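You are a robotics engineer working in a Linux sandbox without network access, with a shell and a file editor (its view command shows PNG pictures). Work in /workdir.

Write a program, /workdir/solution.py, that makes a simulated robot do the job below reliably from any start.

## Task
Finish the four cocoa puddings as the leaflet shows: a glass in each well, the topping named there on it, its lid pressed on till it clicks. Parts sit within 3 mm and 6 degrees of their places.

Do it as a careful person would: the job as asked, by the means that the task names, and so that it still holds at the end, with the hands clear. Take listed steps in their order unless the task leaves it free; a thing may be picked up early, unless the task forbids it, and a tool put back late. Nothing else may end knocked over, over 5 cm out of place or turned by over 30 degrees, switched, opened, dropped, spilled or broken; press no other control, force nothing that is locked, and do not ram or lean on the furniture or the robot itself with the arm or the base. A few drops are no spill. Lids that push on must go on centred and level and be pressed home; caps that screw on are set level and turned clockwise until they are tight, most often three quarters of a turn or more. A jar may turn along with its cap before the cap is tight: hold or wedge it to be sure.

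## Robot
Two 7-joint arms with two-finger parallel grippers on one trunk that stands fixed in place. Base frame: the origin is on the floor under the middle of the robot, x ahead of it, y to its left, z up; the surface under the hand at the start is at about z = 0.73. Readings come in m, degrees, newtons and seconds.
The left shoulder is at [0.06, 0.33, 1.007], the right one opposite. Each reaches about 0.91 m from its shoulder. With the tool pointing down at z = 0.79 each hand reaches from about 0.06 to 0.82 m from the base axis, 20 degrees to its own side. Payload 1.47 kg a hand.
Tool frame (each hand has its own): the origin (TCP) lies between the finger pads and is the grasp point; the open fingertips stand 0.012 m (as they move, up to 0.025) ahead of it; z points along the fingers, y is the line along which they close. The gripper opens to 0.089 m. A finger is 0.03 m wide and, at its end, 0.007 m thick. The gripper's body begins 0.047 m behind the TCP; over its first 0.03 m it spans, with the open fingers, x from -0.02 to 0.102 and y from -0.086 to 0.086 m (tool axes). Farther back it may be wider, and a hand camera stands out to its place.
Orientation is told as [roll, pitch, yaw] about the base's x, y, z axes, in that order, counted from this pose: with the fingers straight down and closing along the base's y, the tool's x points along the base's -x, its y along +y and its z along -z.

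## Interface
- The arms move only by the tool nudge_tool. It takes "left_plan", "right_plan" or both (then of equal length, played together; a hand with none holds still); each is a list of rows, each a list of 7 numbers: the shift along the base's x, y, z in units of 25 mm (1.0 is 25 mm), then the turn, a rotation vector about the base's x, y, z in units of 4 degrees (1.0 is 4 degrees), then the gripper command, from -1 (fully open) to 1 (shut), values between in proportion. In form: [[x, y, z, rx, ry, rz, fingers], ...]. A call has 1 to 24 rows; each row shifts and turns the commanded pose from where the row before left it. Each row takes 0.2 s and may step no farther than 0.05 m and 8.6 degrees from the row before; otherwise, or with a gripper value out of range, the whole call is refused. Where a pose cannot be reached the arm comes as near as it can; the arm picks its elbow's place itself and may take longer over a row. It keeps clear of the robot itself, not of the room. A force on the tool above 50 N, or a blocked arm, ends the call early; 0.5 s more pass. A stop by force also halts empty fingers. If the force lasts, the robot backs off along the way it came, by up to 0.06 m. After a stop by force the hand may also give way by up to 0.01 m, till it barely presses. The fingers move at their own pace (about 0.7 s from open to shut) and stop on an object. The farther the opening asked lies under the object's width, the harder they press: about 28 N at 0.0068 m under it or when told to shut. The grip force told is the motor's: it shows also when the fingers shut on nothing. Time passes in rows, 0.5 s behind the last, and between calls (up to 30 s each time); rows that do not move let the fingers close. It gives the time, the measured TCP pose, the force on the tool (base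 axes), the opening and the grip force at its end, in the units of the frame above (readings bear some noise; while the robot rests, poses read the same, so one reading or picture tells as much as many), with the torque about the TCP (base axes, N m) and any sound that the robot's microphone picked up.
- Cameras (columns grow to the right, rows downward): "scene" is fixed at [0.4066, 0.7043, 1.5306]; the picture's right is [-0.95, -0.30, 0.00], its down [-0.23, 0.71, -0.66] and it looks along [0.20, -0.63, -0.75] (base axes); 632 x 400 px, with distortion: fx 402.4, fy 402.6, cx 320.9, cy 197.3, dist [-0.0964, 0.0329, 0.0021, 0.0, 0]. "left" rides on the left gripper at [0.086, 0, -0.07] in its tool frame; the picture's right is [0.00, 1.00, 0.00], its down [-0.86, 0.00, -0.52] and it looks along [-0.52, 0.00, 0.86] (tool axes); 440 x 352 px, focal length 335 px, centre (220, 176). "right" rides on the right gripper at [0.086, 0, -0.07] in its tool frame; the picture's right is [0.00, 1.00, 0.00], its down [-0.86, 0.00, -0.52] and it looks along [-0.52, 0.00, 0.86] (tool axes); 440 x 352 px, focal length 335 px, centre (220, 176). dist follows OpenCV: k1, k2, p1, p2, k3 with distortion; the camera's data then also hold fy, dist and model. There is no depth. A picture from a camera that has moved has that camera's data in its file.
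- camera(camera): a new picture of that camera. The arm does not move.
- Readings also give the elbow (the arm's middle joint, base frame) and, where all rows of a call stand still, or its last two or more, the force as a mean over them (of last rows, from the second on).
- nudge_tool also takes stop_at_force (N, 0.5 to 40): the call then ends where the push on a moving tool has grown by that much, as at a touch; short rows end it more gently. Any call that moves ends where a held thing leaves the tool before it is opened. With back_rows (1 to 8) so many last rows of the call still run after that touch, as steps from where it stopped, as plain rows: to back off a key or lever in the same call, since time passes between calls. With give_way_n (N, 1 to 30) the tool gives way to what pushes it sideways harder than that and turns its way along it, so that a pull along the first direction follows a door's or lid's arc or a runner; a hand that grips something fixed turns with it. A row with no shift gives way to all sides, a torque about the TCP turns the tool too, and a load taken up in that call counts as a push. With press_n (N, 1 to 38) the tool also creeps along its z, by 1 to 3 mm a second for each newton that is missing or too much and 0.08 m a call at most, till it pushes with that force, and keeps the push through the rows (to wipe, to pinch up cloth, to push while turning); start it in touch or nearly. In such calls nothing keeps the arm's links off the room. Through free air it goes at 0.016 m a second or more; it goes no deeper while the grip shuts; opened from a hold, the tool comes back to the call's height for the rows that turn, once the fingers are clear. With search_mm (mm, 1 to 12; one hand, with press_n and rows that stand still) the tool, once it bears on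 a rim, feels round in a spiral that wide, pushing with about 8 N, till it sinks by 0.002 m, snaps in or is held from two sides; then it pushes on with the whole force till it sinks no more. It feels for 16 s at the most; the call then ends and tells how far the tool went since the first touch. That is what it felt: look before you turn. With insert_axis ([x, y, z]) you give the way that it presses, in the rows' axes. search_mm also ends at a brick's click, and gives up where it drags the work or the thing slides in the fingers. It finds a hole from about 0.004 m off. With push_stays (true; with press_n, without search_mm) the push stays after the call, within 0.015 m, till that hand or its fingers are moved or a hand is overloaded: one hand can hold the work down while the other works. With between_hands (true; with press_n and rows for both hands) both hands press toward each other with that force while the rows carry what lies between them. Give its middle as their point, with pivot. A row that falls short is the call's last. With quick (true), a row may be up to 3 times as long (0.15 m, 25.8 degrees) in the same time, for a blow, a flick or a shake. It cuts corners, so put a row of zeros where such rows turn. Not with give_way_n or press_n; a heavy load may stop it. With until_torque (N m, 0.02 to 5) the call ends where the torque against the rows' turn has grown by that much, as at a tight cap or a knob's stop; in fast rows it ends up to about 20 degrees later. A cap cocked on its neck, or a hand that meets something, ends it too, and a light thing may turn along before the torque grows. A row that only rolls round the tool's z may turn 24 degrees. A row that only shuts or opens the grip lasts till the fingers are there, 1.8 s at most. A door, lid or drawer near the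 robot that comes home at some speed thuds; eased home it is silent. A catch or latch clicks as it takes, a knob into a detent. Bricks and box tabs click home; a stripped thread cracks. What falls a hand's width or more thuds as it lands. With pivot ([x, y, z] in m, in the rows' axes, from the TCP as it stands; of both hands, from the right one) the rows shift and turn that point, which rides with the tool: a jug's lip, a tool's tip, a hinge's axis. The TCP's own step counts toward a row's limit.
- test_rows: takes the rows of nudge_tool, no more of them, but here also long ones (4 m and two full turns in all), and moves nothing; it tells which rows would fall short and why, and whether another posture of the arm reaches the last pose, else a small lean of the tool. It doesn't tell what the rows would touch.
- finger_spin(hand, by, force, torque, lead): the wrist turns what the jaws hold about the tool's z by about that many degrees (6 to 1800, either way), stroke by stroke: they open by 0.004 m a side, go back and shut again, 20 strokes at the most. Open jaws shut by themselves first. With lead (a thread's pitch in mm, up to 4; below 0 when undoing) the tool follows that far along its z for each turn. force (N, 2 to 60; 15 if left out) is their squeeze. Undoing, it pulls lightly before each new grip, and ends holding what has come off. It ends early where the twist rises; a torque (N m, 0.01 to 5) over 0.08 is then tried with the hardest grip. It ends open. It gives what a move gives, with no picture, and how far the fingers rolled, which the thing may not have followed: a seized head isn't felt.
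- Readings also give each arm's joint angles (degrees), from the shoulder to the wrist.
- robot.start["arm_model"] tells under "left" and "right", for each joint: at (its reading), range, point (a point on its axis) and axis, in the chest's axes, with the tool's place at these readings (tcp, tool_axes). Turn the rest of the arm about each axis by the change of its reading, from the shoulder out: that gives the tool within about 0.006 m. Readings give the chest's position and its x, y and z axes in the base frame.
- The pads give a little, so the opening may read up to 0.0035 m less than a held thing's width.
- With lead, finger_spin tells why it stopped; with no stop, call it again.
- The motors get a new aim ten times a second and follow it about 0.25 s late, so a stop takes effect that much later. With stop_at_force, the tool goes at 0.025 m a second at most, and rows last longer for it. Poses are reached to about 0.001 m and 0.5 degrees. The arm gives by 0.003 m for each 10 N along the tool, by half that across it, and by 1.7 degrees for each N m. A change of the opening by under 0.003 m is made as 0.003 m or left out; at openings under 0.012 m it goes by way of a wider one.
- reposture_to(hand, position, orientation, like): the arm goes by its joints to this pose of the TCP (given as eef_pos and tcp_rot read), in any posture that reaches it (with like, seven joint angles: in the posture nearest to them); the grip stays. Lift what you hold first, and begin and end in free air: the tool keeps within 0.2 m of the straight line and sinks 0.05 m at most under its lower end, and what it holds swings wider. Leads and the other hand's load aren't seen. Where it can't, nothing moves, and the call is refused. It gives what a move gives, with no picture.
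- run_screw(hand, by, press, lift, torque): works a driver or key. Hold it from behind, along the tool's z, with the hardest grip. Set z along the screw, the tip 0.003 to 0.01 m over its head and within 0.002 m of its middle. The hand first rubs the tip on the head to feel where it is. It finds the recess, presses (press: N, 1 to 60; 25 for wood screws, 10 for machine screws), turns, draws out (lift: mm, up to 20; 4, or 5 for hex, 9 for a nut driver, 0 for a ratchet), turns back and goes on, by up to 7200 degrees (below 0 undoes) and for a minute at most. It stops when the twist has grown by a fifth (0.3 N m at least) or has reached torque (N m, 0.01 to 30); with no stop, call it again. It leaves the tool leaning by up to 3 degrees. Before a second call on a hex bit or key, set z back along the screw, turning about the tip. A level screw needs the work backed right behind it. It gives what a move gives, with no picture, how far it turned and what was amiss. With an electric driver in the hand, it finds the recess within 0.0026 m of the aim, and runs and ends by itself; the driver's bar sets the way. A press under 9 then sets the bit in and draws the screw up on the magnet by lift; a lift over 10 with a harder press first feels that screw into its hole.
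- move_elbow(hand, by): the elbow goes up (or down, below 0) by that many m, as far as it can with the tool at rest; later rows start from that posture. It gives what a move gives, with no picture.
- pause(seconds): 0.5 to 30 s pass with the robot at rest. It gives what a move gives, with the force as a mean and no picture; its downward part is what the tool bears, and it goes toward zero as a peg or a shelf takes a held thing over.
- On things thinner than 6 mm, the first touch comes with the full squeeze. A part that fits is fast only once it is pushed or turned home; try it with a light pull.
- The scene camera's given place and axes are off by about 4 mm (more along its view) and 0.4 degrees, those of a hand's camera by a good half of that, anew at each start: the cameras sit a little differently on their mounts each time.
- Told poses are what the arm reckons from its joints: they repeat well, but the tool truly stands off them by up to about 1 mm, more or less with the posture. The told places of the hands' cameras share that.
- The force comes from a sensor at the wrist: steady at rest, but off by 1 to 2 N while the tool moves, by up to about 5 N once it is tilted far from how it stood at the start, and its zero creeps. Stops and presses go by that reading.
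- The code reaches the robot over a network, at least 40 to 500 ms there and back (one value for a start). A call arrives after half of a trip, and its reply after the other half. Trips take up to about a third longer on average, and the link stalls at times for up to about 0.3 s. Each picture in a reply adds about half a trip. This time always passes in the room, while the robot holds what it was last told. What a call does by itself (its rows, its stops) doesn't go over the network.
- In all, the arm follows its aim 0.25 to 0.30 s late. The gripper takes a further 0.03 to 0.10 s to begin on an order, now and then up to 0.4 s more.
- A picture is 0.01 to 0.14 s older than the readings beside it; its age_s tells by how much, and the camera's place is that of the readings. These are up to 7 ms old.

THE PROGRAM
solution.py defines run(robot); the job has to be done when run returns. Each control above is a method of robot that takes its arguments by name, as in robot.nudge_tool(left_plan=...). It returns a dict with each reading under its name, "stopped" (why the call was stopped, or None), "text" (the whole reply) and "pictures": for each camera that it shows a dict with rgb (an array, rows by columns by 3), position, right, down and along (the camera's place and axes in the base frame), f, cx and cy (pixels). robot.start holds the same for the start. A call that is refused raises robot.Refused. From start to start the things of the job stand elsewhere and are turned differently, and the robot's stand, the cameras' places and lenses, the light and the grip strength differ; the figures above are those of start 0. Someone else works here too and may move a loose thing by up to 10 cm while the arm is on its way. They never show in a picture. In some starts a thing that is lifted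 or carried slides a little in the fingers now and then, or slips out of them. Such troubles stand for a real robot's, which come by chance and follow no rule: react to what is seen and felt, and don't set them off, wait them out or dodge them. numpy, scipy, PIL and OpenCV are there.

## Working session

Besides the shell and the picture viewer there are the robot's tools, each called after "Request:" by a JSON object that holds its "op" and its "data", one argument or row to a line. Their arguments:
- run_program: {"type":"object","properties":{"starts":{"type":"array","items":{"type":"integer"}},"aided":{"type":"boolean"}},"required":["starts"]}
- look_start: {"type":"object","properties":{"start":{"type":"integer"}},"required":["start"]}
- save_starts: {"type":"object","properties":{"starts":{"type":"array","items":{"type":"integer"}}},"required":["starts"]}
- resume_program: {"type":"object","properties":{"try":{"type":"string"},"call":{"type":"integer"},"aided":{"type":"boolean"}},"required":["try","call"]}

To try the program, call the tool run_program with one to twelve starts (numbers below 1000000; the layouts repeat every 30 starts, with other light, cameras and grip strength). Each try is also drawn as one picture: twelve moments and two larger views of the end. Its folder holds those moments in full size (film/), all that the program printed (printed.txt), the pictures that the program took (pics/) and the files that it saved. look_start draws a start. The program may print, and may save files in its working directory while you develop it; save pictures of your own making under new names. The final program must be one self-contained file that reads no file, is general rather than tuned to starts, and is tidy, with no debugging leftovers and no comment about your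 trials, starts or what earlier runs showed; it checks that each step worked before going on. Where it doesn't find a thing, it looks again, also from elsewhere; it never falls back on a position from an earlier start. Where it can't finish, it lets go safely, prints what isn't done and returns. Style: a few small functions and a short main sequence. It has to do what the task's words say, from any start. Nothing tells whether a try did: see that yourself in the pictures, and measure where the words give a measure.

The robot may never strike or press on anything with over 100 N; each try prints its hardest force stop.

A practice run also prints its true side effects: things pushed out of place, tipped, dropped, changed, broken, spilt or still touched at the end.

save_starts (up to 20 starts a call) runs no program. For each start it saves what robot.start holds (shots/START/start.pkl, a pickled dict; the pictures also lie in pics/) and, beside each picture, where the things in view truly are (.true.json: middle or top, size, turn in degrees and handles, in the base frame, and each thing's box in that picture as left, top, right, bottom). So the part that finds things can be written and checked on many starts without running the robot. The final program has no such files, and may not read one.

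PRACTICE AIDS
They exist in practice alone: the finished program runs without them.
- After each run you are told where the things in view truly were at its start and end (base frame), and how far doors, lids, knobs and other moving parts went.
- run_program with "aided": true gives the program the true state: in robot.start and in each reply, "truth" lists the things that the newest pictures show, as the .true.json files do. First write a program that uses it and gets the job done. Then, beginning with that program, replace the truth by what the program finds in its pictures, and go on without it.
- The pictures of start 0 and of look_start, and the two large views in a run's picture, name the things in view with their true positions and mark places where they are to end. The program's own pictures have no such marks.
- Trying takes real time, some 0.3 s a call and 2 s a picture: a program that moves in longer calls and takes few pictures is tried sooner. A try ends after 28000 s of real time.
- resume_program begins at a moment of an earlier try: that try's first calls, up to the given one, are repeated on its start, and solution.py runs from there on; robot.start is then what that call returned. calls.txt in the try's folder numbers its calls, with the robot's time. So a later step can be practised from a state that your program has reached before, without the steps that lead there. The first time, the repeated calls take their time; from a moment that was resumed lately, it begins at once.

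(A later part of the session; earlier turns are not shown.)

View /workdir/dev/m.png

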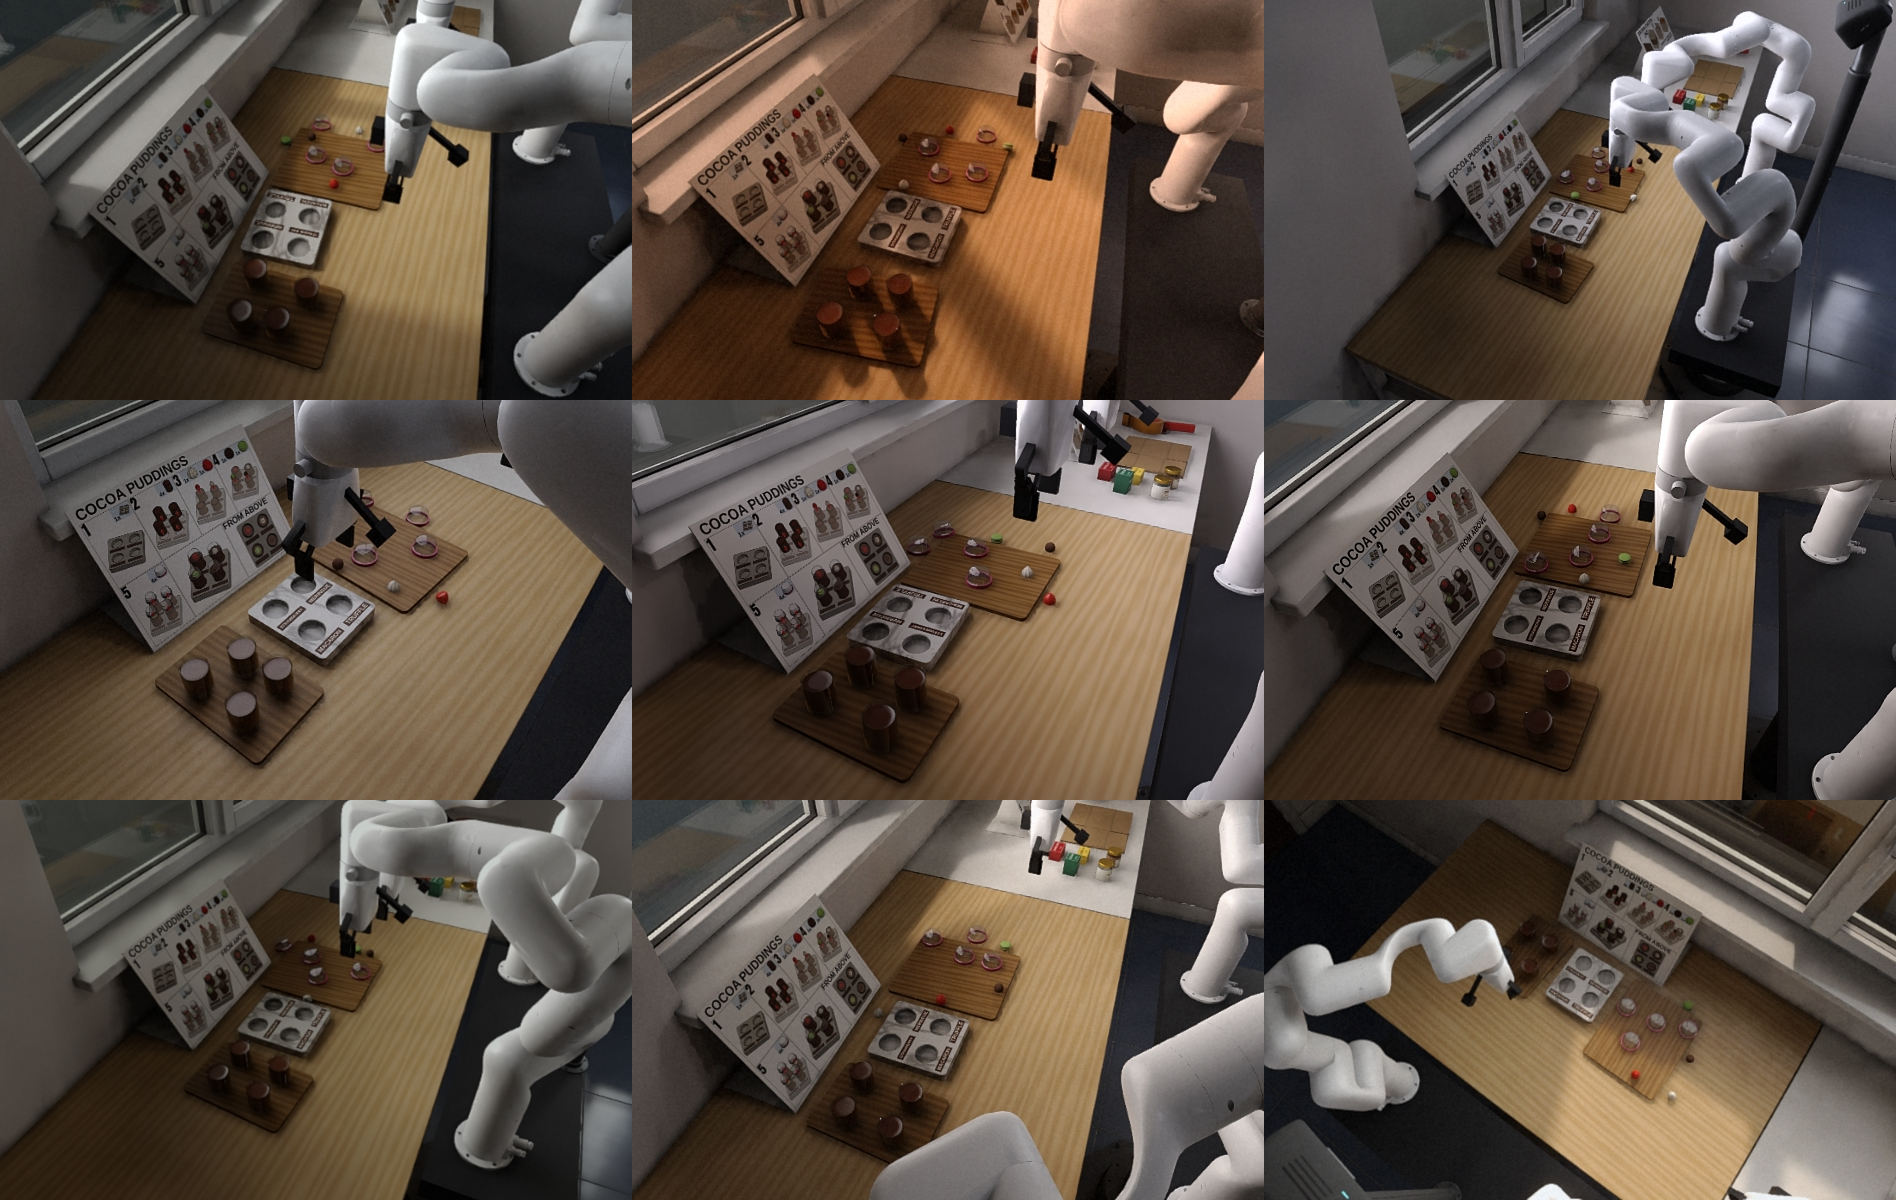

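```bash
cd /workdir; python3 -c "
import json
for s in (3,11,26):
  for c in ['scene','left','right']:
    for t in json.load(open(f'shots/{s}/pics/000_{c}.true.json'))['things']:
        if t['name'].startswith('pud'): print(s,t)
"
cat > solution.py <<'E'
import numpy as np, cv2, pickle
from scipy.spatial.transform import Rotation as Rot

def run(robot):
    st = {'r': robot.start}
    def pose(h):
        r = st['r']
        return np.array(r[h+'_eef_pos']), Rot.from_euler('xyz', r[h+'_tcp_rot'], degrees=True)
    def go(h, p, rpy, g=-1):
        p0, R0 = pose(h)
        d = np.array(p) - p0
        rv = (Rot.from_euler('xyz', rpy, degrees=True) * R0.inv()).as_rotvec(degrees=True)
        n = int(max(1, np.ceil(np.linalg.norm(d)/0.04), np.ceil(np.linalg.norm(rv)/8)))
        rows = [[*(d/n/0.025), *(rv/n/4), g]]*n
        st['r'] = robot.nudge_tool(**{h+'_plan': [list(map(float, r)) for r in rows]})
        print(st['r']['text'])
        print(list(st['r'].keys()), list(st['r'].get('pictures', {}).keys()))
    def cam(h):
        r = robot.camera(camera=h)
        print(r['text'], list(r.keys()))
    go('left', [0.62, 0.2, 1.0], [0, -25, 0]); cam('left')
    go('left', [0.68, 0.27, 0.98], [0, -25, 0]); cam('left')
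    go('left', [0.68, 0.10, 0.98], [0, -25, 0]); cam('left')
    go('left', [0.68, 0.27, 0.88], [0, -25, 0]); cam('left')
    go('left', [0.68, 0.10, 0.88], [0, -25, 0]); cam('left')
    go('left', [0.62, 0.163, 0.90], [0, 0, 0]); cam('left')
    go('left', [0.66, 0.163, 0.90], [0, 20, 0]); cam('left')
    go('left', [0.60, 0.37, 0.90], [0, 0, 0]); cam('left')
    go('left', [0.555, 0.333, 0.84], [0, 0, 0]); cam('left')
    go('left', [0.5, 0.4, 1.0], [0, 0, 0])
    go('right', [0.60, -0.1, 0.90], [0, 0, 0]); cam('right')
    go('right', [0.589, -0.074, 0.81], [0, 0, 0]); cam('right')
    go('right', [0.593, -0.004, 0.81], [0, 0, 0]); cam('right')
    go('right', [0.585, -0.259, 0.81], [0, 0, 0]); cam('right')
    go('right', [0.712, -0.171, 0.81], [0, 0, 0]); cam('right')
    print(robot.test_rows(right_plan=[[8,0,0,0,0,0,-1]]))
E
```

```text
3 {'name': 'pudding leaflet', 'centre': [0.888, 0.21, 0.863], 'size': [0.42, 0.193, 0.265], 'yaw': -91.0, 'tilt': 0, 'foot_top_z': [0.73, 0.995], 'box': [64, 23, 291, 254]}
3 {'name': 'pudding leaflet', 'centre': [0.888, 0.21, 0.863], 'size': [0.42, 0.193, 0.265], 'yaw': -91.0, 'tilt': 0, 'foot_top_z': [0.73, 0.995], 'box': [76, 266, 366, 352]}
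3 {'name': 'pudding leaflet', 'centre': [0.888, 0.21, 0.863], 'size': [0.42, 0.193, 0.265], 'yaw': -91.0, 'tilt': 0, 'foot_top_z': [0.73, 0.995], 'box': [272, 293, 440, 352]}
11 {'name': 'pudding leaflet', 'centre': [0.878, 0.192, 0.863], 'size': [0.42, 0.193, 0.265], 'yaw': -90.0, 'tilt': 0, 'foot_top_z': [0.73, 0.995], 'box': [70, 50, 265, 276]}
11 {'name': 'pudding leaflet', 'centre': [0.878, 0.192, 0.863], 'size': [0.42, 0.193, 0.265], 'yaw': -90.0, 'tilt': 0, 'foot_top_z': [0.73, 0.995], 'box': [80, 277, 340, 352]}
11 {'name': 'pudding leaflet', 'centre': [0.878, 0.192, 0.863], 'size': [0.42, 0.193, 0.265], 'yaw': -90.0, 'tilt': 0, 'foot_top_z': [0.73, 0.995], 'box': [279, 292, 440, 352]}
26 {'name': 'pudding leaflet', 'centre': [0.89, 0.121, 0.863], 'size': [0.42, 0.193, 0.265], 'yaw': -90.0, 'tilt': 0, 'foot_top_z': [0.73, 0.995], 'box': [113, 92, 257, 265]}
26 {'name': 'pudding leaflet', 'centre': [0.89, 0.121, 0.863], 'size': [0.42, 0.193, 0.265], 'yaw': -90.0, 'tilt': 0, 'foot_top_z': [0.73, 0.995], 'box': [9, 279, 317, 352]}
26 {'name': 'pudding leaflet', 'centre': [0.89, 0.121, 0.863], 'size': [0.42, 0.193, 0.265], 'yaw': -90.0, 'tilt': 0, 'foot_top_z': [0.73, 0.995], 'box': [307, 283, 440, 352]}
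```

Request:
{"op": "run_program", "data": {
  "starts": [0]
}}

```text
start 0: the program ran to its end; ended at 26 s after 30 calls; force stops 0; side effects: none; picture: runs/004_start0/film.png
truly, at the start (base frame, m): marble serving block middle [0.661, 0.163, 0.743], turned 3.0 degrees; glass of cocoa pudding middle [0.589, 0.413, 0.771], turned 24.0 degrees; strawberry middle [0.593, -0.004, 0.752], turned -166.0 degrees; glass of cocoa pudding middle [0.555, 0.333, 0.771], turned -90.0 degrees; meringue middle [0.585, -0.259, 0.742], turned 141.0 degrees; glass of cocoa pudding middle [0.665, 0.421, 0.771], turned -90.0 degrees; pistachio macaron middle [0.784, -0.142, 0.739], turned 2.0 degrees; glass of cocoa pudding middle [0.673, 0.324, 0.771], turned -136.0 degrees; chocolate truffle middle [0.712, -0.171, 0.751], turned 111.0 degrees; dome lid middle [0.589, -0.074, 0.757], turned 177.0 degrees; dome lid middle [0.674, -0.098, 0.757], turned 156.0 degrees; dome lid middle [0.703, -0.246, 0.752], turned 130.0 degrees; dome lid middle [0.517, -0.199, 0.757], turned -15.0 degrees; topping board middle [0.613, -0.089, 0.735], turned -90.0 degrees; glass board middle [0.615, 0.377, 0.735], turned -90.0 degrees
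truly, at the end (base frame, m): marble serving block middle [0.661, 0.163, 0.743], turned 3.0 degrees; glass of cocoa pudding middle [0.589, 0.413, 0.771], turned 24.0 degrees; glass of cocoa pudding middle [0.555, 0.333, 0.771], turned -90.0 degrees; glass of cocoa pudding middle [0.665, 0.421, 0.771], turned -90.0 degrees; pistachio macaron middle [0.784, -0.142, 0.739], turned 2.0 degrees; glass of cocoa pudding middle [0.673, 0.324, 0.771], turned -136.0 degrees; chocolate truffle middle [0.712, -0.171, 0.751], turned 111.0 degrees; dome lid middle [0.674, -0.098, 0.757], turned 156.0 degrees; dome lid middle [0.703, -0.246, 0.752], turned 130.0 degrees; topping board middle [0.613, -0.089, 0.735], turned -90.0 degrees; glass board middle [0.615, 0.377, 0.735], turned -90.0 degrees; pudding leaflet middle [0.879, 0.205, 0.863], turned -90.0 degrees
79, 0.4471, 1.2798]
right_eef_pos: [0.5848, -0.2593, 0.8111]
right_tcp_rot: [0.3, 0.1, -0.2]
right_contact_force: [0.1, -0.2, 0.0]
right_torque: [0.02, 0.01, -0.01]
right_width: 0.0888
right_grip_force: 0.1
right_joint angles: [14.2, 23.4, -7.0, 113.8, 4.6, 43.2, -175.5]
right_elbow: [0.221, -0.296, 1.255]
right joints allow a turn about the tool's z of: [360.0, 0.0]
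chest position: [-0.0002, -0.0001, 1.007]
chest axes: [[1.0, -0.0001, 0.0], [0.0001, 1.0, 0.0001], [0.0, -0.0001, 1.0]]
['stopped', 'text', 'time', 'left_eef_pos', 'left_tcp_rot', 'left_contact_force', 'left_torque', 'left_width', 'left_grip_force', 'left_joint angles', 'left_elbow', 'right_eef_pos', 'right_tcp_rot', 'right_contact_force', 'right_torque', 'right_width', 'right_grip_force', 'right_joint angles', 'right_elbow', "right joints allow a turn about the tool's z of", 'chest position', 'chest axes', 'pictures'] []
taken ['stopped', 'text', 'taken', 'pictures']
time: 25.9
left_eef_pos: [0.5004, 0.3995, 1.0003]
left_tcp_rot: [0.1, 0.1, -0.1]
left_contact_force: [0.0, 0.2, -0.1]
left_torque: [-0.04, 0.0, -0.01]
left_width: 0.0888
left_grip_force: 0.0
left_joint angles: [-106.2, 24.6, 107.7, 116.5, -24.6, 73.1, -169.3]
left_elbow: [0.0779, 0.4471, 1.2798]
right_eef_pos: [0.712, -0.1697, 0.809]
right_tcp_rot: [-0.2, -0.1, -0.1]
right_contact_force: [0.0, -0.1, 0.1]
right_torque: [0.0, -0.01, 0.01]
right_width: 0.0888
right_grip_force: 0.0
right_joint angles: [16.4, 50.1, -3.9, 69.0, 3.2, 60.9, -167.6]
right_elbow: [0.3091, -0.2611, 1.1549]
right joints allow a turn about the tool's z of: [360.0, -10.0]
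chest position: [-0.0002, 0.0, 1.007]
chest axes: [[1.0, 0.0, 0.0], [0.0, 1.0, 0.0], [0.0, 0.0, 1.0]]
['stopped', 'text', 'time', 'left_eef_pos', 'left_tcp_rot', 'left_contact_force', 'left_torque', 'left_width', 'left_grip_force', 'left_joint angles', 'left_elbow', 'right_eef_pos', 'right_tcp_rot', 'right_contact_force', 'right_torque', 'right_width', 'right_grip_force', 'right_joint angles', 'right_elbow', "right joints allow a turn about the tool's z of", 'chest position', 'chest axes', 'pictures'] []
taken ['stopped', 'text', 'taken', 'pictures']
{'stopped': None, 'text': 'right hand would fall short: row 1 (row 1: the arm is stretched; short by 0.146 m and 0.0 degrees; no clear posture reaches the last pose from here)', 'right hand would fall short': 'row 1 (row 1: the arm is stretched; short by 0.146 m and 0.0 degrees; no clear posture reaches the last pose from here)', 'pictures': {}}
```

```bash
cd /workdir; ls -R runs/004_start0; cat runs/004_start0/calls.txt; grep -E "left_eef_pos|left_tcp_rot|left_joint|allow" runs/004_start0/printed.txt | head -60
cat > dev/mont.py <<'E'
import sys,cv2,numpy as np
def mont(files,out,cols=3,scale=1.0,rot=False,label=True):
    ims=[]
    for f in files:
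        im=cv2.imread(f) if isinstance(f,str) else f
        if rot: im=im[::-1,::-1].copy()
        im=cv2.resize(im,None,fx=scale,fy=scale,interpolation=cv2.INTER_CUBIC)
        if label and isinstance(f,str): cv2.putText(im,'/'.join(f.split('/')[-3::2]),(4,14),0,0.45,(0,255,255),1)
        ims.append(im)
    h=max(i.shape[0] for i in ims); w=max(i.shape[1] for i in ims)
    rows=(len(ims)+cols-1)//cols
    M=np.zeros((rows*h,cols*w,3),np.uint8)
    for k,i in enumerate(ims): M[k//cols*h:k//cols*h+i.shape[0],k%cols*w:k%cols*w+i.shape[1]]=i
    cv2.imwrite(out,M)
if __name__=='__main__':
    mont(sys.argv[4:],'/workdir/dev/m.png',int(sys.argv[1]),float(sys.argv[2]),sys.argv[3]=='r')
E
python3 dev/mont.py 2 2 r $(ls runs/004_start0/pics/*left.png | sed -n 2,7p)
```

```text
runs/004_start0:
calls.txt
film
film.png
pics
printed.txt
solution.py

runs/004_start0/film:
00_0s.png
01_0s.png
02_7s.png
03_7s.png
04_14s.png
05_14s.png
06_20s.png
07_20s.png
08_26s.png
09_26s.png
10_26s.png
11_26s.png

runs/004_start0/pics:
000_left.json
000_left.png
000_right.json
000_right.png
000_scene.json
000_scene.png
002_left.json
002_left.png
004_left.json
004_left.png
006_left.json
006_left.png
009_left.json
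009_left.png
011_left.json
011_left.png
013_left.json
013_left.png
015_left.json
015_left.png
018_left.json
018_left.png
020_left.json
020_left.png
024_right.json
024_right.png
026_right.json
026_right.png
028_right.json
028_right.png
030_right.json
030_right.png
033_right.json
033_right.png
1 1.6 s nudge_tool
2 1.6 s camera
3 3.0 s nudge_tool
4 3.0 s camera
5 4.7 s nudge_tool
6 4.7 s camera
7 7.1 s nudge_tool
8 7.2 s camera
9 8.8 s nudge_tool
10 8.8 s camera
11 10.3 s nudge_tool
12 10.3 s camera
13 11.8 s nudge_tool
14 11.9 s camera
15 14.0 s nudge_tool
16 14.1 s camera
17 16.1 s nudge_tool
18 16.1 s camera
19 17.9 s nudge_tool
20 19.9 s nudge_tool
21 19.9 s camera
22 21.1 s nudge_tool
23 21.2 s camera
24 22.2 s nudge_tool
25 22.2 s camera
26 24.4 s nudge_tool
27 24.4 s camera
28 25.9 s nudge_tool
29 25.9 s camera
30 26.0 s test_rows
left_eef_pos: [0.6205, 0.2001, 1.0002]
left_tcp_rot: [0.0, -24.7, -0.1]
left_joint angles: [33.3, 3.6, -19.0, 116.2, -8.1, 36.6, -160.0]
left joints allow a turn about the tool's z of: [10.0, -330.0]
['stopped', 'text', 'time', 'left_eef_pos', 'left_tcp_rot', 'left_contact_force', 'left_torque', 'left_width', 'left_grip_force', 'left_joint angles', 'left_elbow', 'right_eef_pos', 'right_tcp_rot', 'right_contact_force', 'right_torque', 'right_width', 'right_grip_force', 'right_joint angles', 'right_elbow', "left joints allow a turn about the tool's z of", 'chest position', 'chest axes', 'pictures'] []
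left_eef_pos: [0.6797, 0.2707, 0.9797]
left_tcp_rot: [-0.2, -25.3, 0.1]
left_joint angles: [24.5, 13.4, -19.8, 108.5, 3.6, 33.7, -176.2]
left joints allow a turn about the tool's z of: [0.0, -360.0]
['stopped', 'text', 'time', 'left_eef_pos', 'left_tcp_rot', 'left_contact_force', 'left_torque', 'left_width', 'left_grip_force', 'left_joint angles', 'left_elbow', 'right_eef_pos', 'right_tcp_rot', 'right_contact_force', 'right_torque', 'right_width', 'right_grip_force', 'right_joint angles', 'right_elbow', "left joints allow a turn about the tool's z of", 'chest position', 'chest axes', 'pictures'] []
left_eef_pos: [0.6799, 0.0998, 0.9806]
left_tcp_rot: [0.4, -25.2, 0.2]
left_joint angles: [36.4, 21.7, -15.8, 96.0, -6.5, 40.0, -152.8]
left joints allow a turn about the tool's z of: [30.0, -360.0]
['stopped', 'text', 'time', 'left_eef_pos', 'left_tcp_rot', 'left_contact_force', 'left_torque', 'left_width', 'left_grip_force', 'left_joint angles', 'left_elbow', 'right_eef_pos', 'right_tcp_rot', 'right_contact_force', 'right_torque', 'right_width', 'right_grip_force', 'right_joint angles', 'right_elbow', "left joints allow a turn about the tool's z of", 'chest position', 'chest axes', 'pictures'] []
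left_eef_pos: [0.6796, 0.2685, 0.8797]
left_tcp_rot: [-0.3, -24.8, 0.1]
left_joint angles: [11.0, 21.2, -5.3, 114.2, -1.6, 20.0, -172.0]
left joints allow a turn about the tool's z of: [40.0, -360.0]
['stopped', 'text', 'time', 'left_eef_pos', 'left_tcp_rot', 'left_contact_force', 'left_torque', 'left_width', 'left_grip_force', 'left_joint angles', 'left_elbow', 'right_eef_pos', 'right_tcp_rot', 'right_contact_force', 'right_torque', 'right_width', 'right_grip_force', 'right_joint angles', 'right_elbow', "left joints allow a turn about the tool's z of", 'chest position', 'chest axes', 'pictures'] []
left_eef_pos: [0.6814, 0.1006, 0.8809]
left_tcp_rot: [0.5, -25.1, -0.4]
left_joint angles: [26.6, 28.4, -5.4, 101.9, -15.4, 27.4, -145.7]
left joints allow a turn about the tool's z of: [50.0, -360.0]
['stopped', 'text', 'time', 'left_eef_pos', 'left_tcp_rot', 'left_contact_force', 'left_torque', 'left_width', 'left_grip_force', 'left_joint angles', 'left_elbow', 'right_eef_pos', 'right_tcp_rot', 'right_contact_force', 'right_torque', 'right_width', 'right_grip_force', 'right_joint angles', 'right_elbow', "left joints allow a turn about the tool's z of", 'chest position', 'chest axes', 'pictures'] []
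left_eef_pos: [0.6177, 0.1619, 0.8984]
left_tcp_rot: [-0.4, 0.2, 0.0]
left_joint angles: [14.6, 25.1, 2.4, 95.1, -0.7, 59.9, -162.9]
left joints allow a turn about the tool's z of: [10.0, -360.0]
['stopped', 'text', 'time', 'left_eef_pos', 'left_tcp_rot', 'left_contact_force', 'left_torque', 'left_width', 'left_grip_force', 'left_joint angles', 'left_elbow', 'right_eef_pos', 'right_tcp_rot', 'right_contact_force', 'right_torque', 'right_width', 'right_grip_force', 'right_joint angles', 'right_elbow', "left joints allow a turn about the tool's z of", 'chest position', 'chest axes', 'pictures'] []
left_eef_pos: [0.6589, 0.1641, 0.8999]
left_tcp_rot: [0.0, 20.0, 0.2]
left_joint angles: [12.9, 65.4, 2.6, 24.9, 2.7, 109.1, -165.0]
left joints allow a turn about the tool's z of: [0.0, 0.0]
['stopped', 'text', 'time', 'left_eef_pos', 'left_tcp_rot', 'left_contact_force', 'left_torque', 'left_width', 'left_grip_force', 'left_joint angles', 'left_elbow', 'right_eef_pos', 'right_tcp_rot', 'right_contact_force', 'right_torque', 'right_width', 'right_grip_force', 'right_joint angles', 'right_elbow', "left joints allow a turn about the tool's z of", 'chest position', 'chest axes', 'pictures'] []
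left_eef_pos: [0.6019, 0.3698, 0.9012]
left_tcp_rot: [0.2, 0.1, 0.1]
left_joint angles: [-32.9, 20.4, 32.3, 105.3, -13.0, 58.0, -175.2]
left joints allow a turn about the tool's z of: [0.0, -360.0]
['stopped', 'text', 'time', 'left_eef_pos', 'left_tcp_rot', 'left_contact_force', 'left_torque', 'left_width', 'left_grip_force', 'left_joint angles', 'left_elbow', 'right_eef_pos', 'right_tcp_rot', 'right_contact_force', 'right_torque', 'right_width', 'right_grip_force', 'right_joint angles', 'right_elbow', "left joints allow a turn about the tool's z of", 'chest position', 'chest axes', 'pictures'] []
left_eef_pos: [0.5552, 0.3341, 0.8396]
left_tcp_rot: [-0.2, -0.3, 0.1]
left_joint angles: [-32.4, 17.1, 33.1, 121.2, -12.9, 44.7, -171.3]
left joints allow a turn about the tool's z of: [30.0, -360.0]
['stopped', 'text', 'time', 'left_eef_pos', 'left_tcp_rot', 'left_contact_force', 'left_torque', 'left_width', 'left_grip_force', 'left_joint angles', 'left_elbow', 'right_eef_pos', 'right_tcp_rot', 'right_contact_force', 'right_torque', 'right_width', 'right_grip_force', 'right_joint angles', 'right_elbow', "left joints allow a turn about the tool's z of", 'chest position', 'chest axes', 'pictures'] []
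left_eef_pos: [0.5, 0.3995, 1.0003]
left_tcp_rot: [0.1, 0.1, -0.1]
left_joint angles: [-106.4, 24.6, 108.0, 116.7, -24.6, 73.0, -169.3]
left joints allow a turn about the tool's z of: [30.0, -360.0]
['stopped', 'text', 'time', 'left_eef_pos', 'left_tcp_rot', 'left_contact_force', 'left_torque', 'left_width', 'left_grip_force', 'left_joint angles', 'left_elbow', 'right_eef_pos', 'right_tcp_rot', 'right_contact_force', 'right_torque', 'right_width', 'right_grip_force', 'right_joint angles', 'right_elbow', "left joints allow a turn about the tool's z of", 'chest position', 'chest axes', 'pictures'] []
left_eef_pos: [0.5004, 0.3996, 1.0003]
left_tcp_rot: [0.1, 0.1, -0.1]
left_joint angles: [-106.1, 24.5, 107.7, 116.5, -24.5, 73.1, -169.3]
right joints allow a turn about the tool's z of: [360.0, 0.0]
['stopped', 'text', 'time', 'left_eef_pos', 'left_tcp_rot', 'left_contact_force', 'left_torque', 'left_width', 'left_grip_force', 'left_joint angles', 'left_elbow', 'right_eef_pos', 'right_tcp_rot', 'right_contact_force', 'right_torque', 'right_width', 'right_grip_force', 'right_joint angles', 'right_elbow', "right joints allow a turn about the tool's z of", 'chest position', 'chest axes', 'pictures'] []
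left_eef_pos: [0.5003, 0.3996, 1.0003]
left_tcp_rot: [0.1, 0.1, -0.1]
left_joint angles: [-106.2, 24.5, 107.7, 116.5, -24.5, 73.1, -169.3]
right joints allow a turn about the tool's z of: [360.0, -50.0]
['stopped', 'text', 'time', 'left_eef_pos', 'left_tcp_rot', 'left_contact_force', 'left_torque', 'left_width', 'left_grip_force', 'left_joint angles', 'left_elbow', 'right_eef_pos', 'right_tcp_rot', 'right_contact_force', 'right_torque', 'right_width', 'right_grip_force', 'right_joint angles', 'right_elbow', "right joints allow a turn about the tool's z of", 'chest position', 'chest axes', 'pictures'] []
```

View /workdir/dev/m.png

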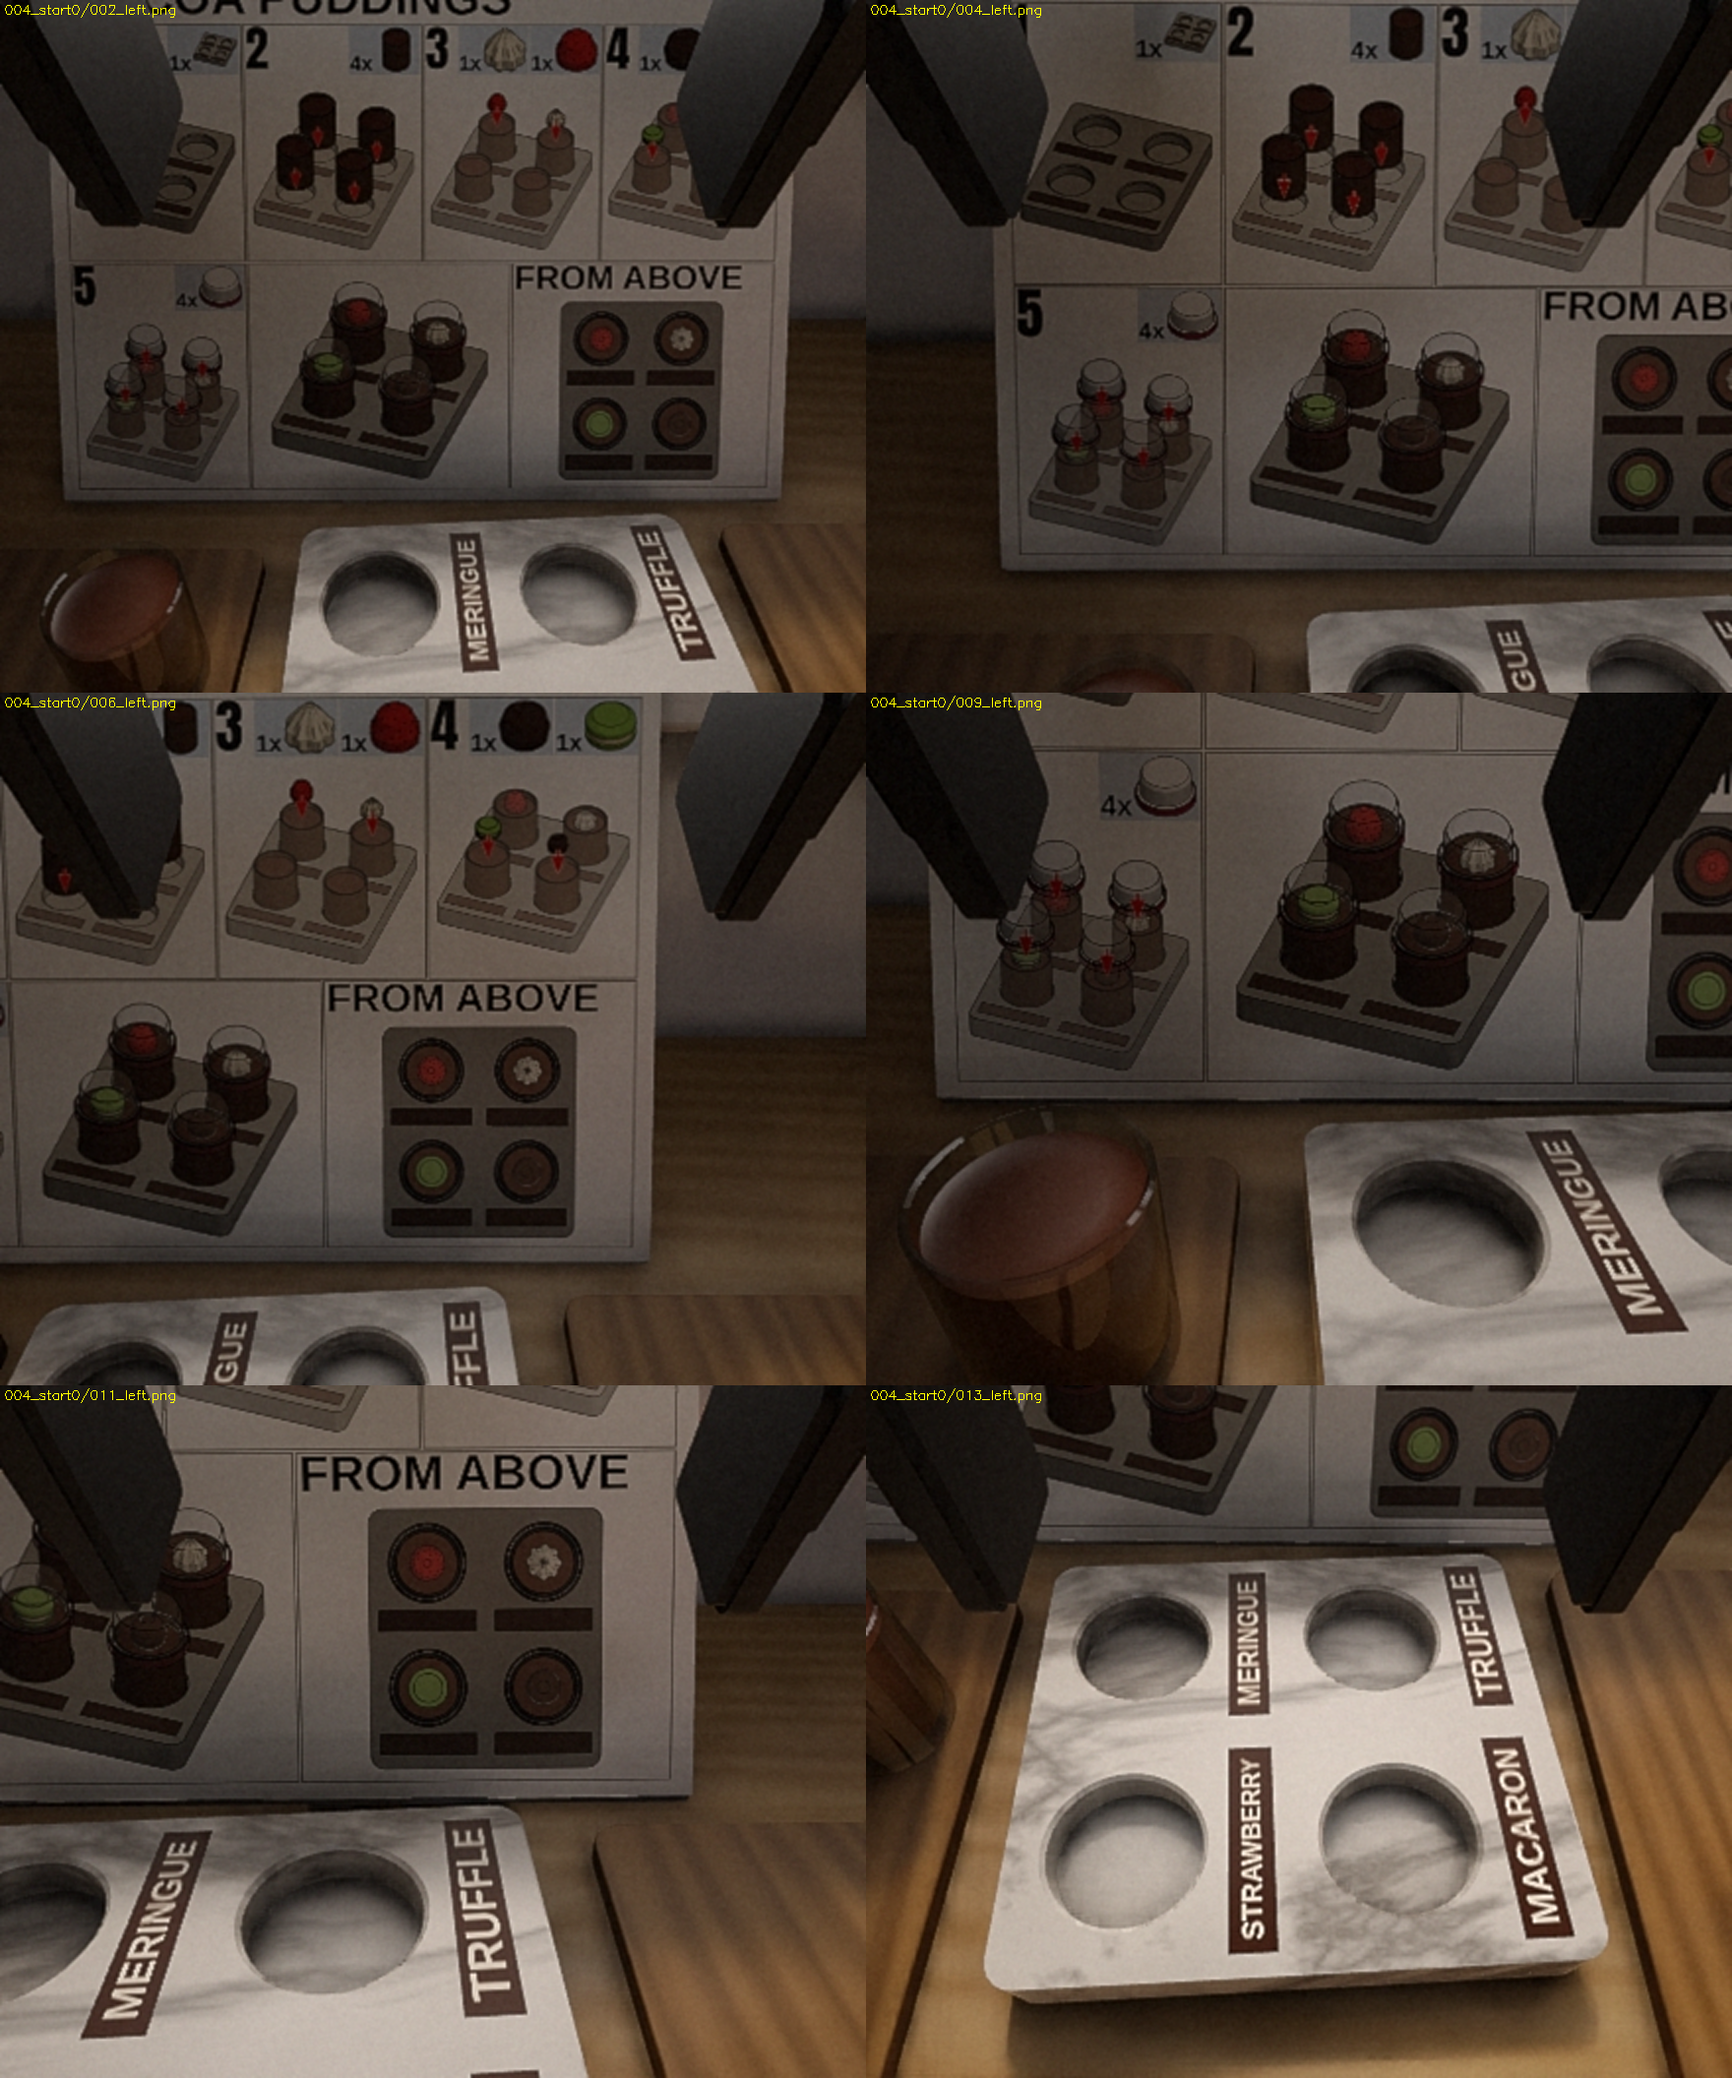

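```bash
cd /workdir; python3 dev/mont.py 2 2 r $(ls runs/004_start0/pics/*left.png | sed -n 9,10p) $(ls runs/004_start0/pics/*right.png | sed -n 2,5p)
```

```text
(no output)
```

View /workdir/dev/m.png

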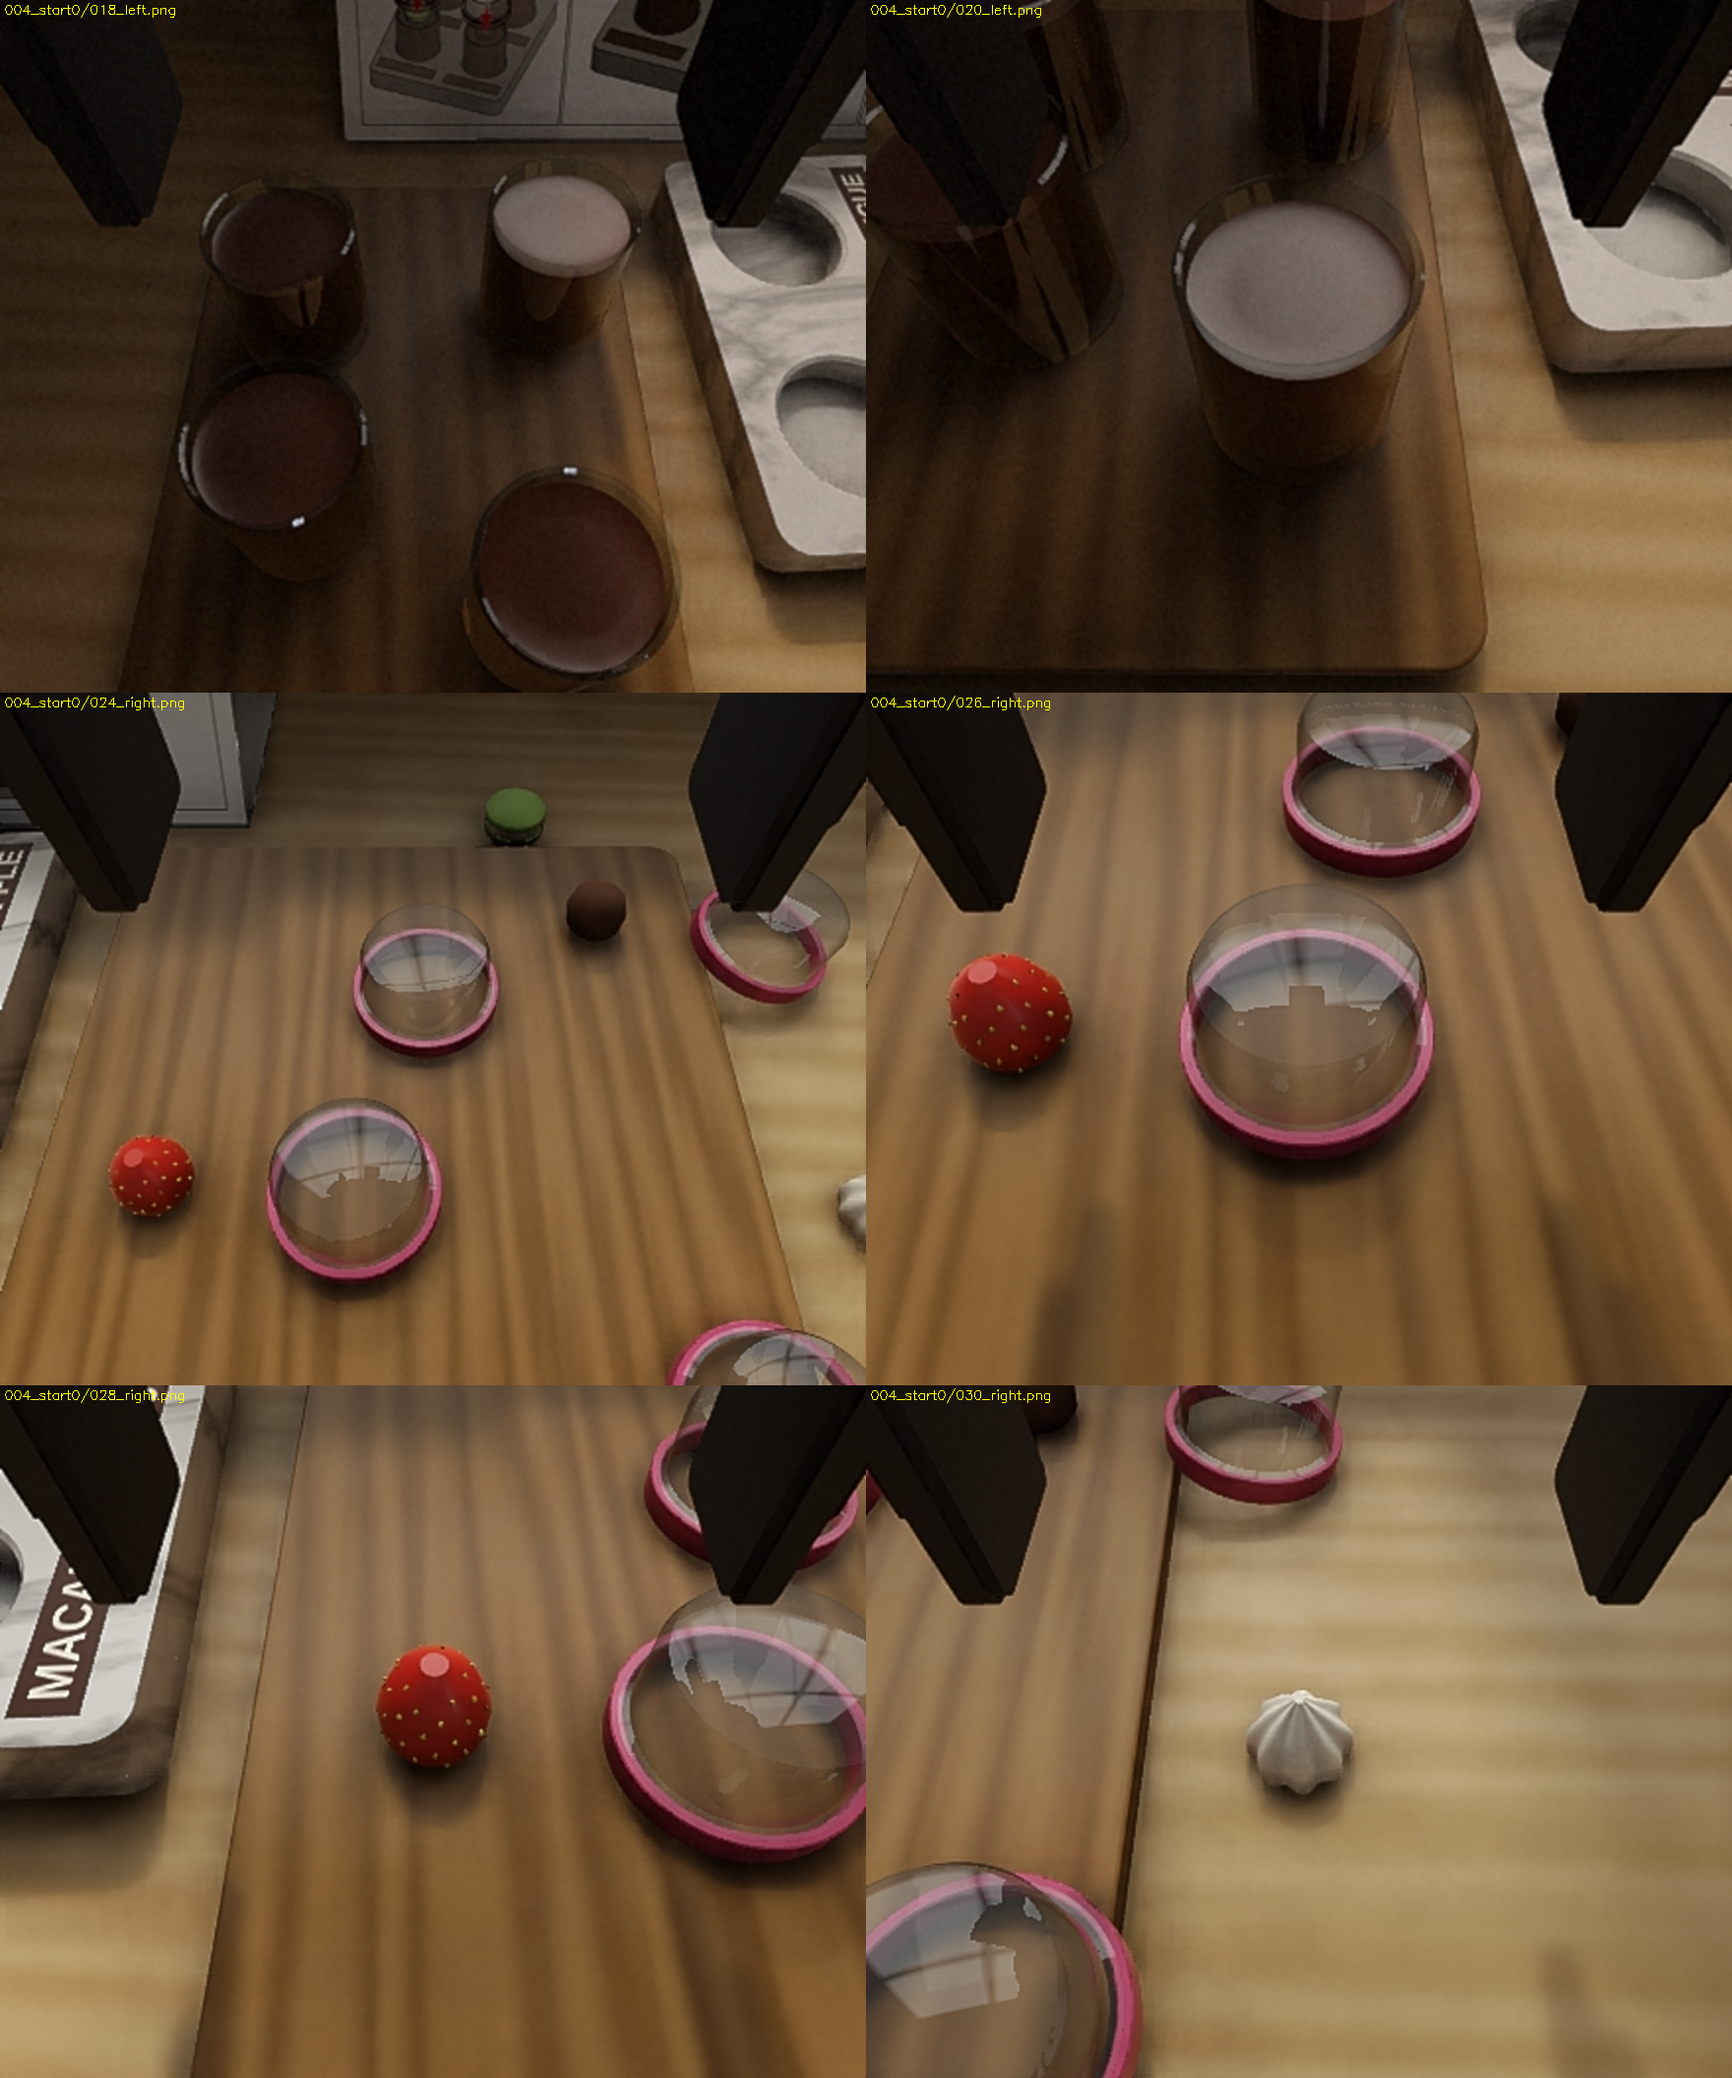

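```bash
cd /workdir; python3 -c "
import json
for s in range(30):
  seen=set()
  for c in ['scene','left','right']:
    for t in json.load(open(f'shots/{s}/pics/000_{c}.true.json'))['things']:
        if t['tilt']>20 and t['name'] not in seen: seen.add(t['name']); print(s,t)
"; python3 -c "
import cv2,scipy,numpy,PIL; print(cv2.__version__,scipy.__version__,numpy.__version__,PIL.__version__)"; python3 -c "import torch" ; python3 -c "import sklearn"; python3 -c "import matplotlib"; which gcc g++ cc; python3 -c "import numba"; fc-list | head
```

```text
1 {'name': 'pistachio macaron', 'centre': [0.522, -0.381, 0.743], 'size': [0.03, 0.03, 0.018], 'yaw': -166.0, 'tilt': 34, 'foot_top_z': [0.726, 0.761], 'box': [371, 142, 381, 150]}
2 {'name': 'meringue', 'centre': [0.453, -0.096, 0.746], 'size': [0.025, 0.025, 0.024], 'yaw': 104.0, 'tilt': 37, 'foot_top_z': [0.727, 0.765], 'box': [366, 195, 373, 202]}
3 {'name': 'strawberry', 'centre': [0.43, -0.044, 0.741], 'size': [0.026, 0.026, 0.024], 'yaw': 151.0, 'tilt': 139, 'foot_top_z': [0.721, 0.761], 'box': [435, 191, 449, 204]}
6 {'name': 'strawberry', 'centre': [0.723, -0.247, 0.741], 'size': [0.026, 0.026, 0.024], 'yaw': 58.0, 'tilt': 112, 'foot_top_z': [0.721, 0.761], 'box': [307, 134, 316, 143]}
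6 {'name': 'meringue', 'centre': [0.604, 0.052, 0.746], 'size': [0.025, 0.025, 0.024], 'yaw': -143.0, 'tilt': 38, 'foot_top_z': [0.726, 0.766], 'box': [303, 195, 311, 203]}
10 {'name': 'pistachio macaron', 'centre': [0.662, -0.049, 0.743], 'size': [0.03, 0.03, 0.018], 'yaw': -111.0, 'tilt': 35, 'foot_top_z': [0.725, 0.761], 'box': [293, 177, 309, 191]}
13 {'name': 'meringue', 'centre': [0.793, -0.074, 0.738], 'size': [0.025, 0.025, 0.024], 'yaw': -151.0, 'tilt': 122, 'foot_top_z': [0.717, 0.76], 'box': [391, 213, 400, 222]}
13 {'name': 'pistachio macaron', 'centre': [0.506, -0.221, 0.744], 'size': [0.03, 0.03, 0.018], 'yaw': -147.0, 'tilt': 40, 'foot_top_z': [0.724, 0.764], 'box': [306, 268, 318, 281]}
15 {'name': 'chocolate truffle', 'centre': [0.636, 0.063, 0.742], 'size': [0.026, 0.026, 0.022], 'yaw': -144.0, 'tilt': 142, 'foot_top_z': [0.722, 0.762], 'box': [292, 196, 304, 203]}
17 {'name': 'pistachio macaron', 'centre': [0.524, -0.279, 0.744], 'size': [0.03, 0.03, 0.018], 'yaw': -142.0, 'tilt': 40, 'foot_top_z': [0.723, 0.764], 'box': [381, 159, 390, 166]}
20 {'name': 'meringue', 'centre': [0.62, -0.412, 0.738], 'size': [0.025, 0.025, 0.024], 'yaw': 151.0, 'tilt': 122, 'foot_top_z': [0.717, 0.76]}
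26 {'name': 'meringue', 'centre': [0.617, 0.002, 0.746], 'size': [0.025, 0.025, 0.024], 'yaw': -170.0, 'tilt': 39, 'foot_top_z': [0.727, 0.765], 'box': [294, 195, 304, 202]}
26 {'name': 'pistachio macaron', 'centre': [0.506, -0.28, 0.744], 'size': [0.03, 0.03, 0.018], 'yaw': -47.0, 'tilt': 37, 'foot_top_z': [0.724, 0.764], 'box': [355, 153, 365, 159]}
4.12.0 1.16.1 2.3.5 12.3.0Traceback (most recent call last):
  File "<string>", line 1, in <module>
    import torch
ModuleNotFoundError: No module named 'torch'
Traceback (most recent call last):
  File "<string>", line 1, in <module>
    import sklearn
ModuleNotFoundError: No module named 'sklearn'
Traceback (most recent call last):
  File "<string>", line 1, in <module>
    import matplotlib
ModuleNotFoundError: No module named 'matplotlib'
which: no gcc in (/usr/local/sbin:/usr/local/bin:/usr/sbin:/usr/bin:/sbin:/bin)
which: no g++ in (/usr/local/sbin:/usr/local/bin:/usr/sbin:/usr/bin:/sbin:/bin)
which: no cc in (/usr/local/sbin:/usr/local/bin:/usr/sbin:/usr/bin:/sbin:/bin)
Traceback (most recent call last):
  File "<string>", line 1, in <module>
    import numba
ModuleNotFoundError: No module named 'numba'
bash: fc-list: command not found
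```

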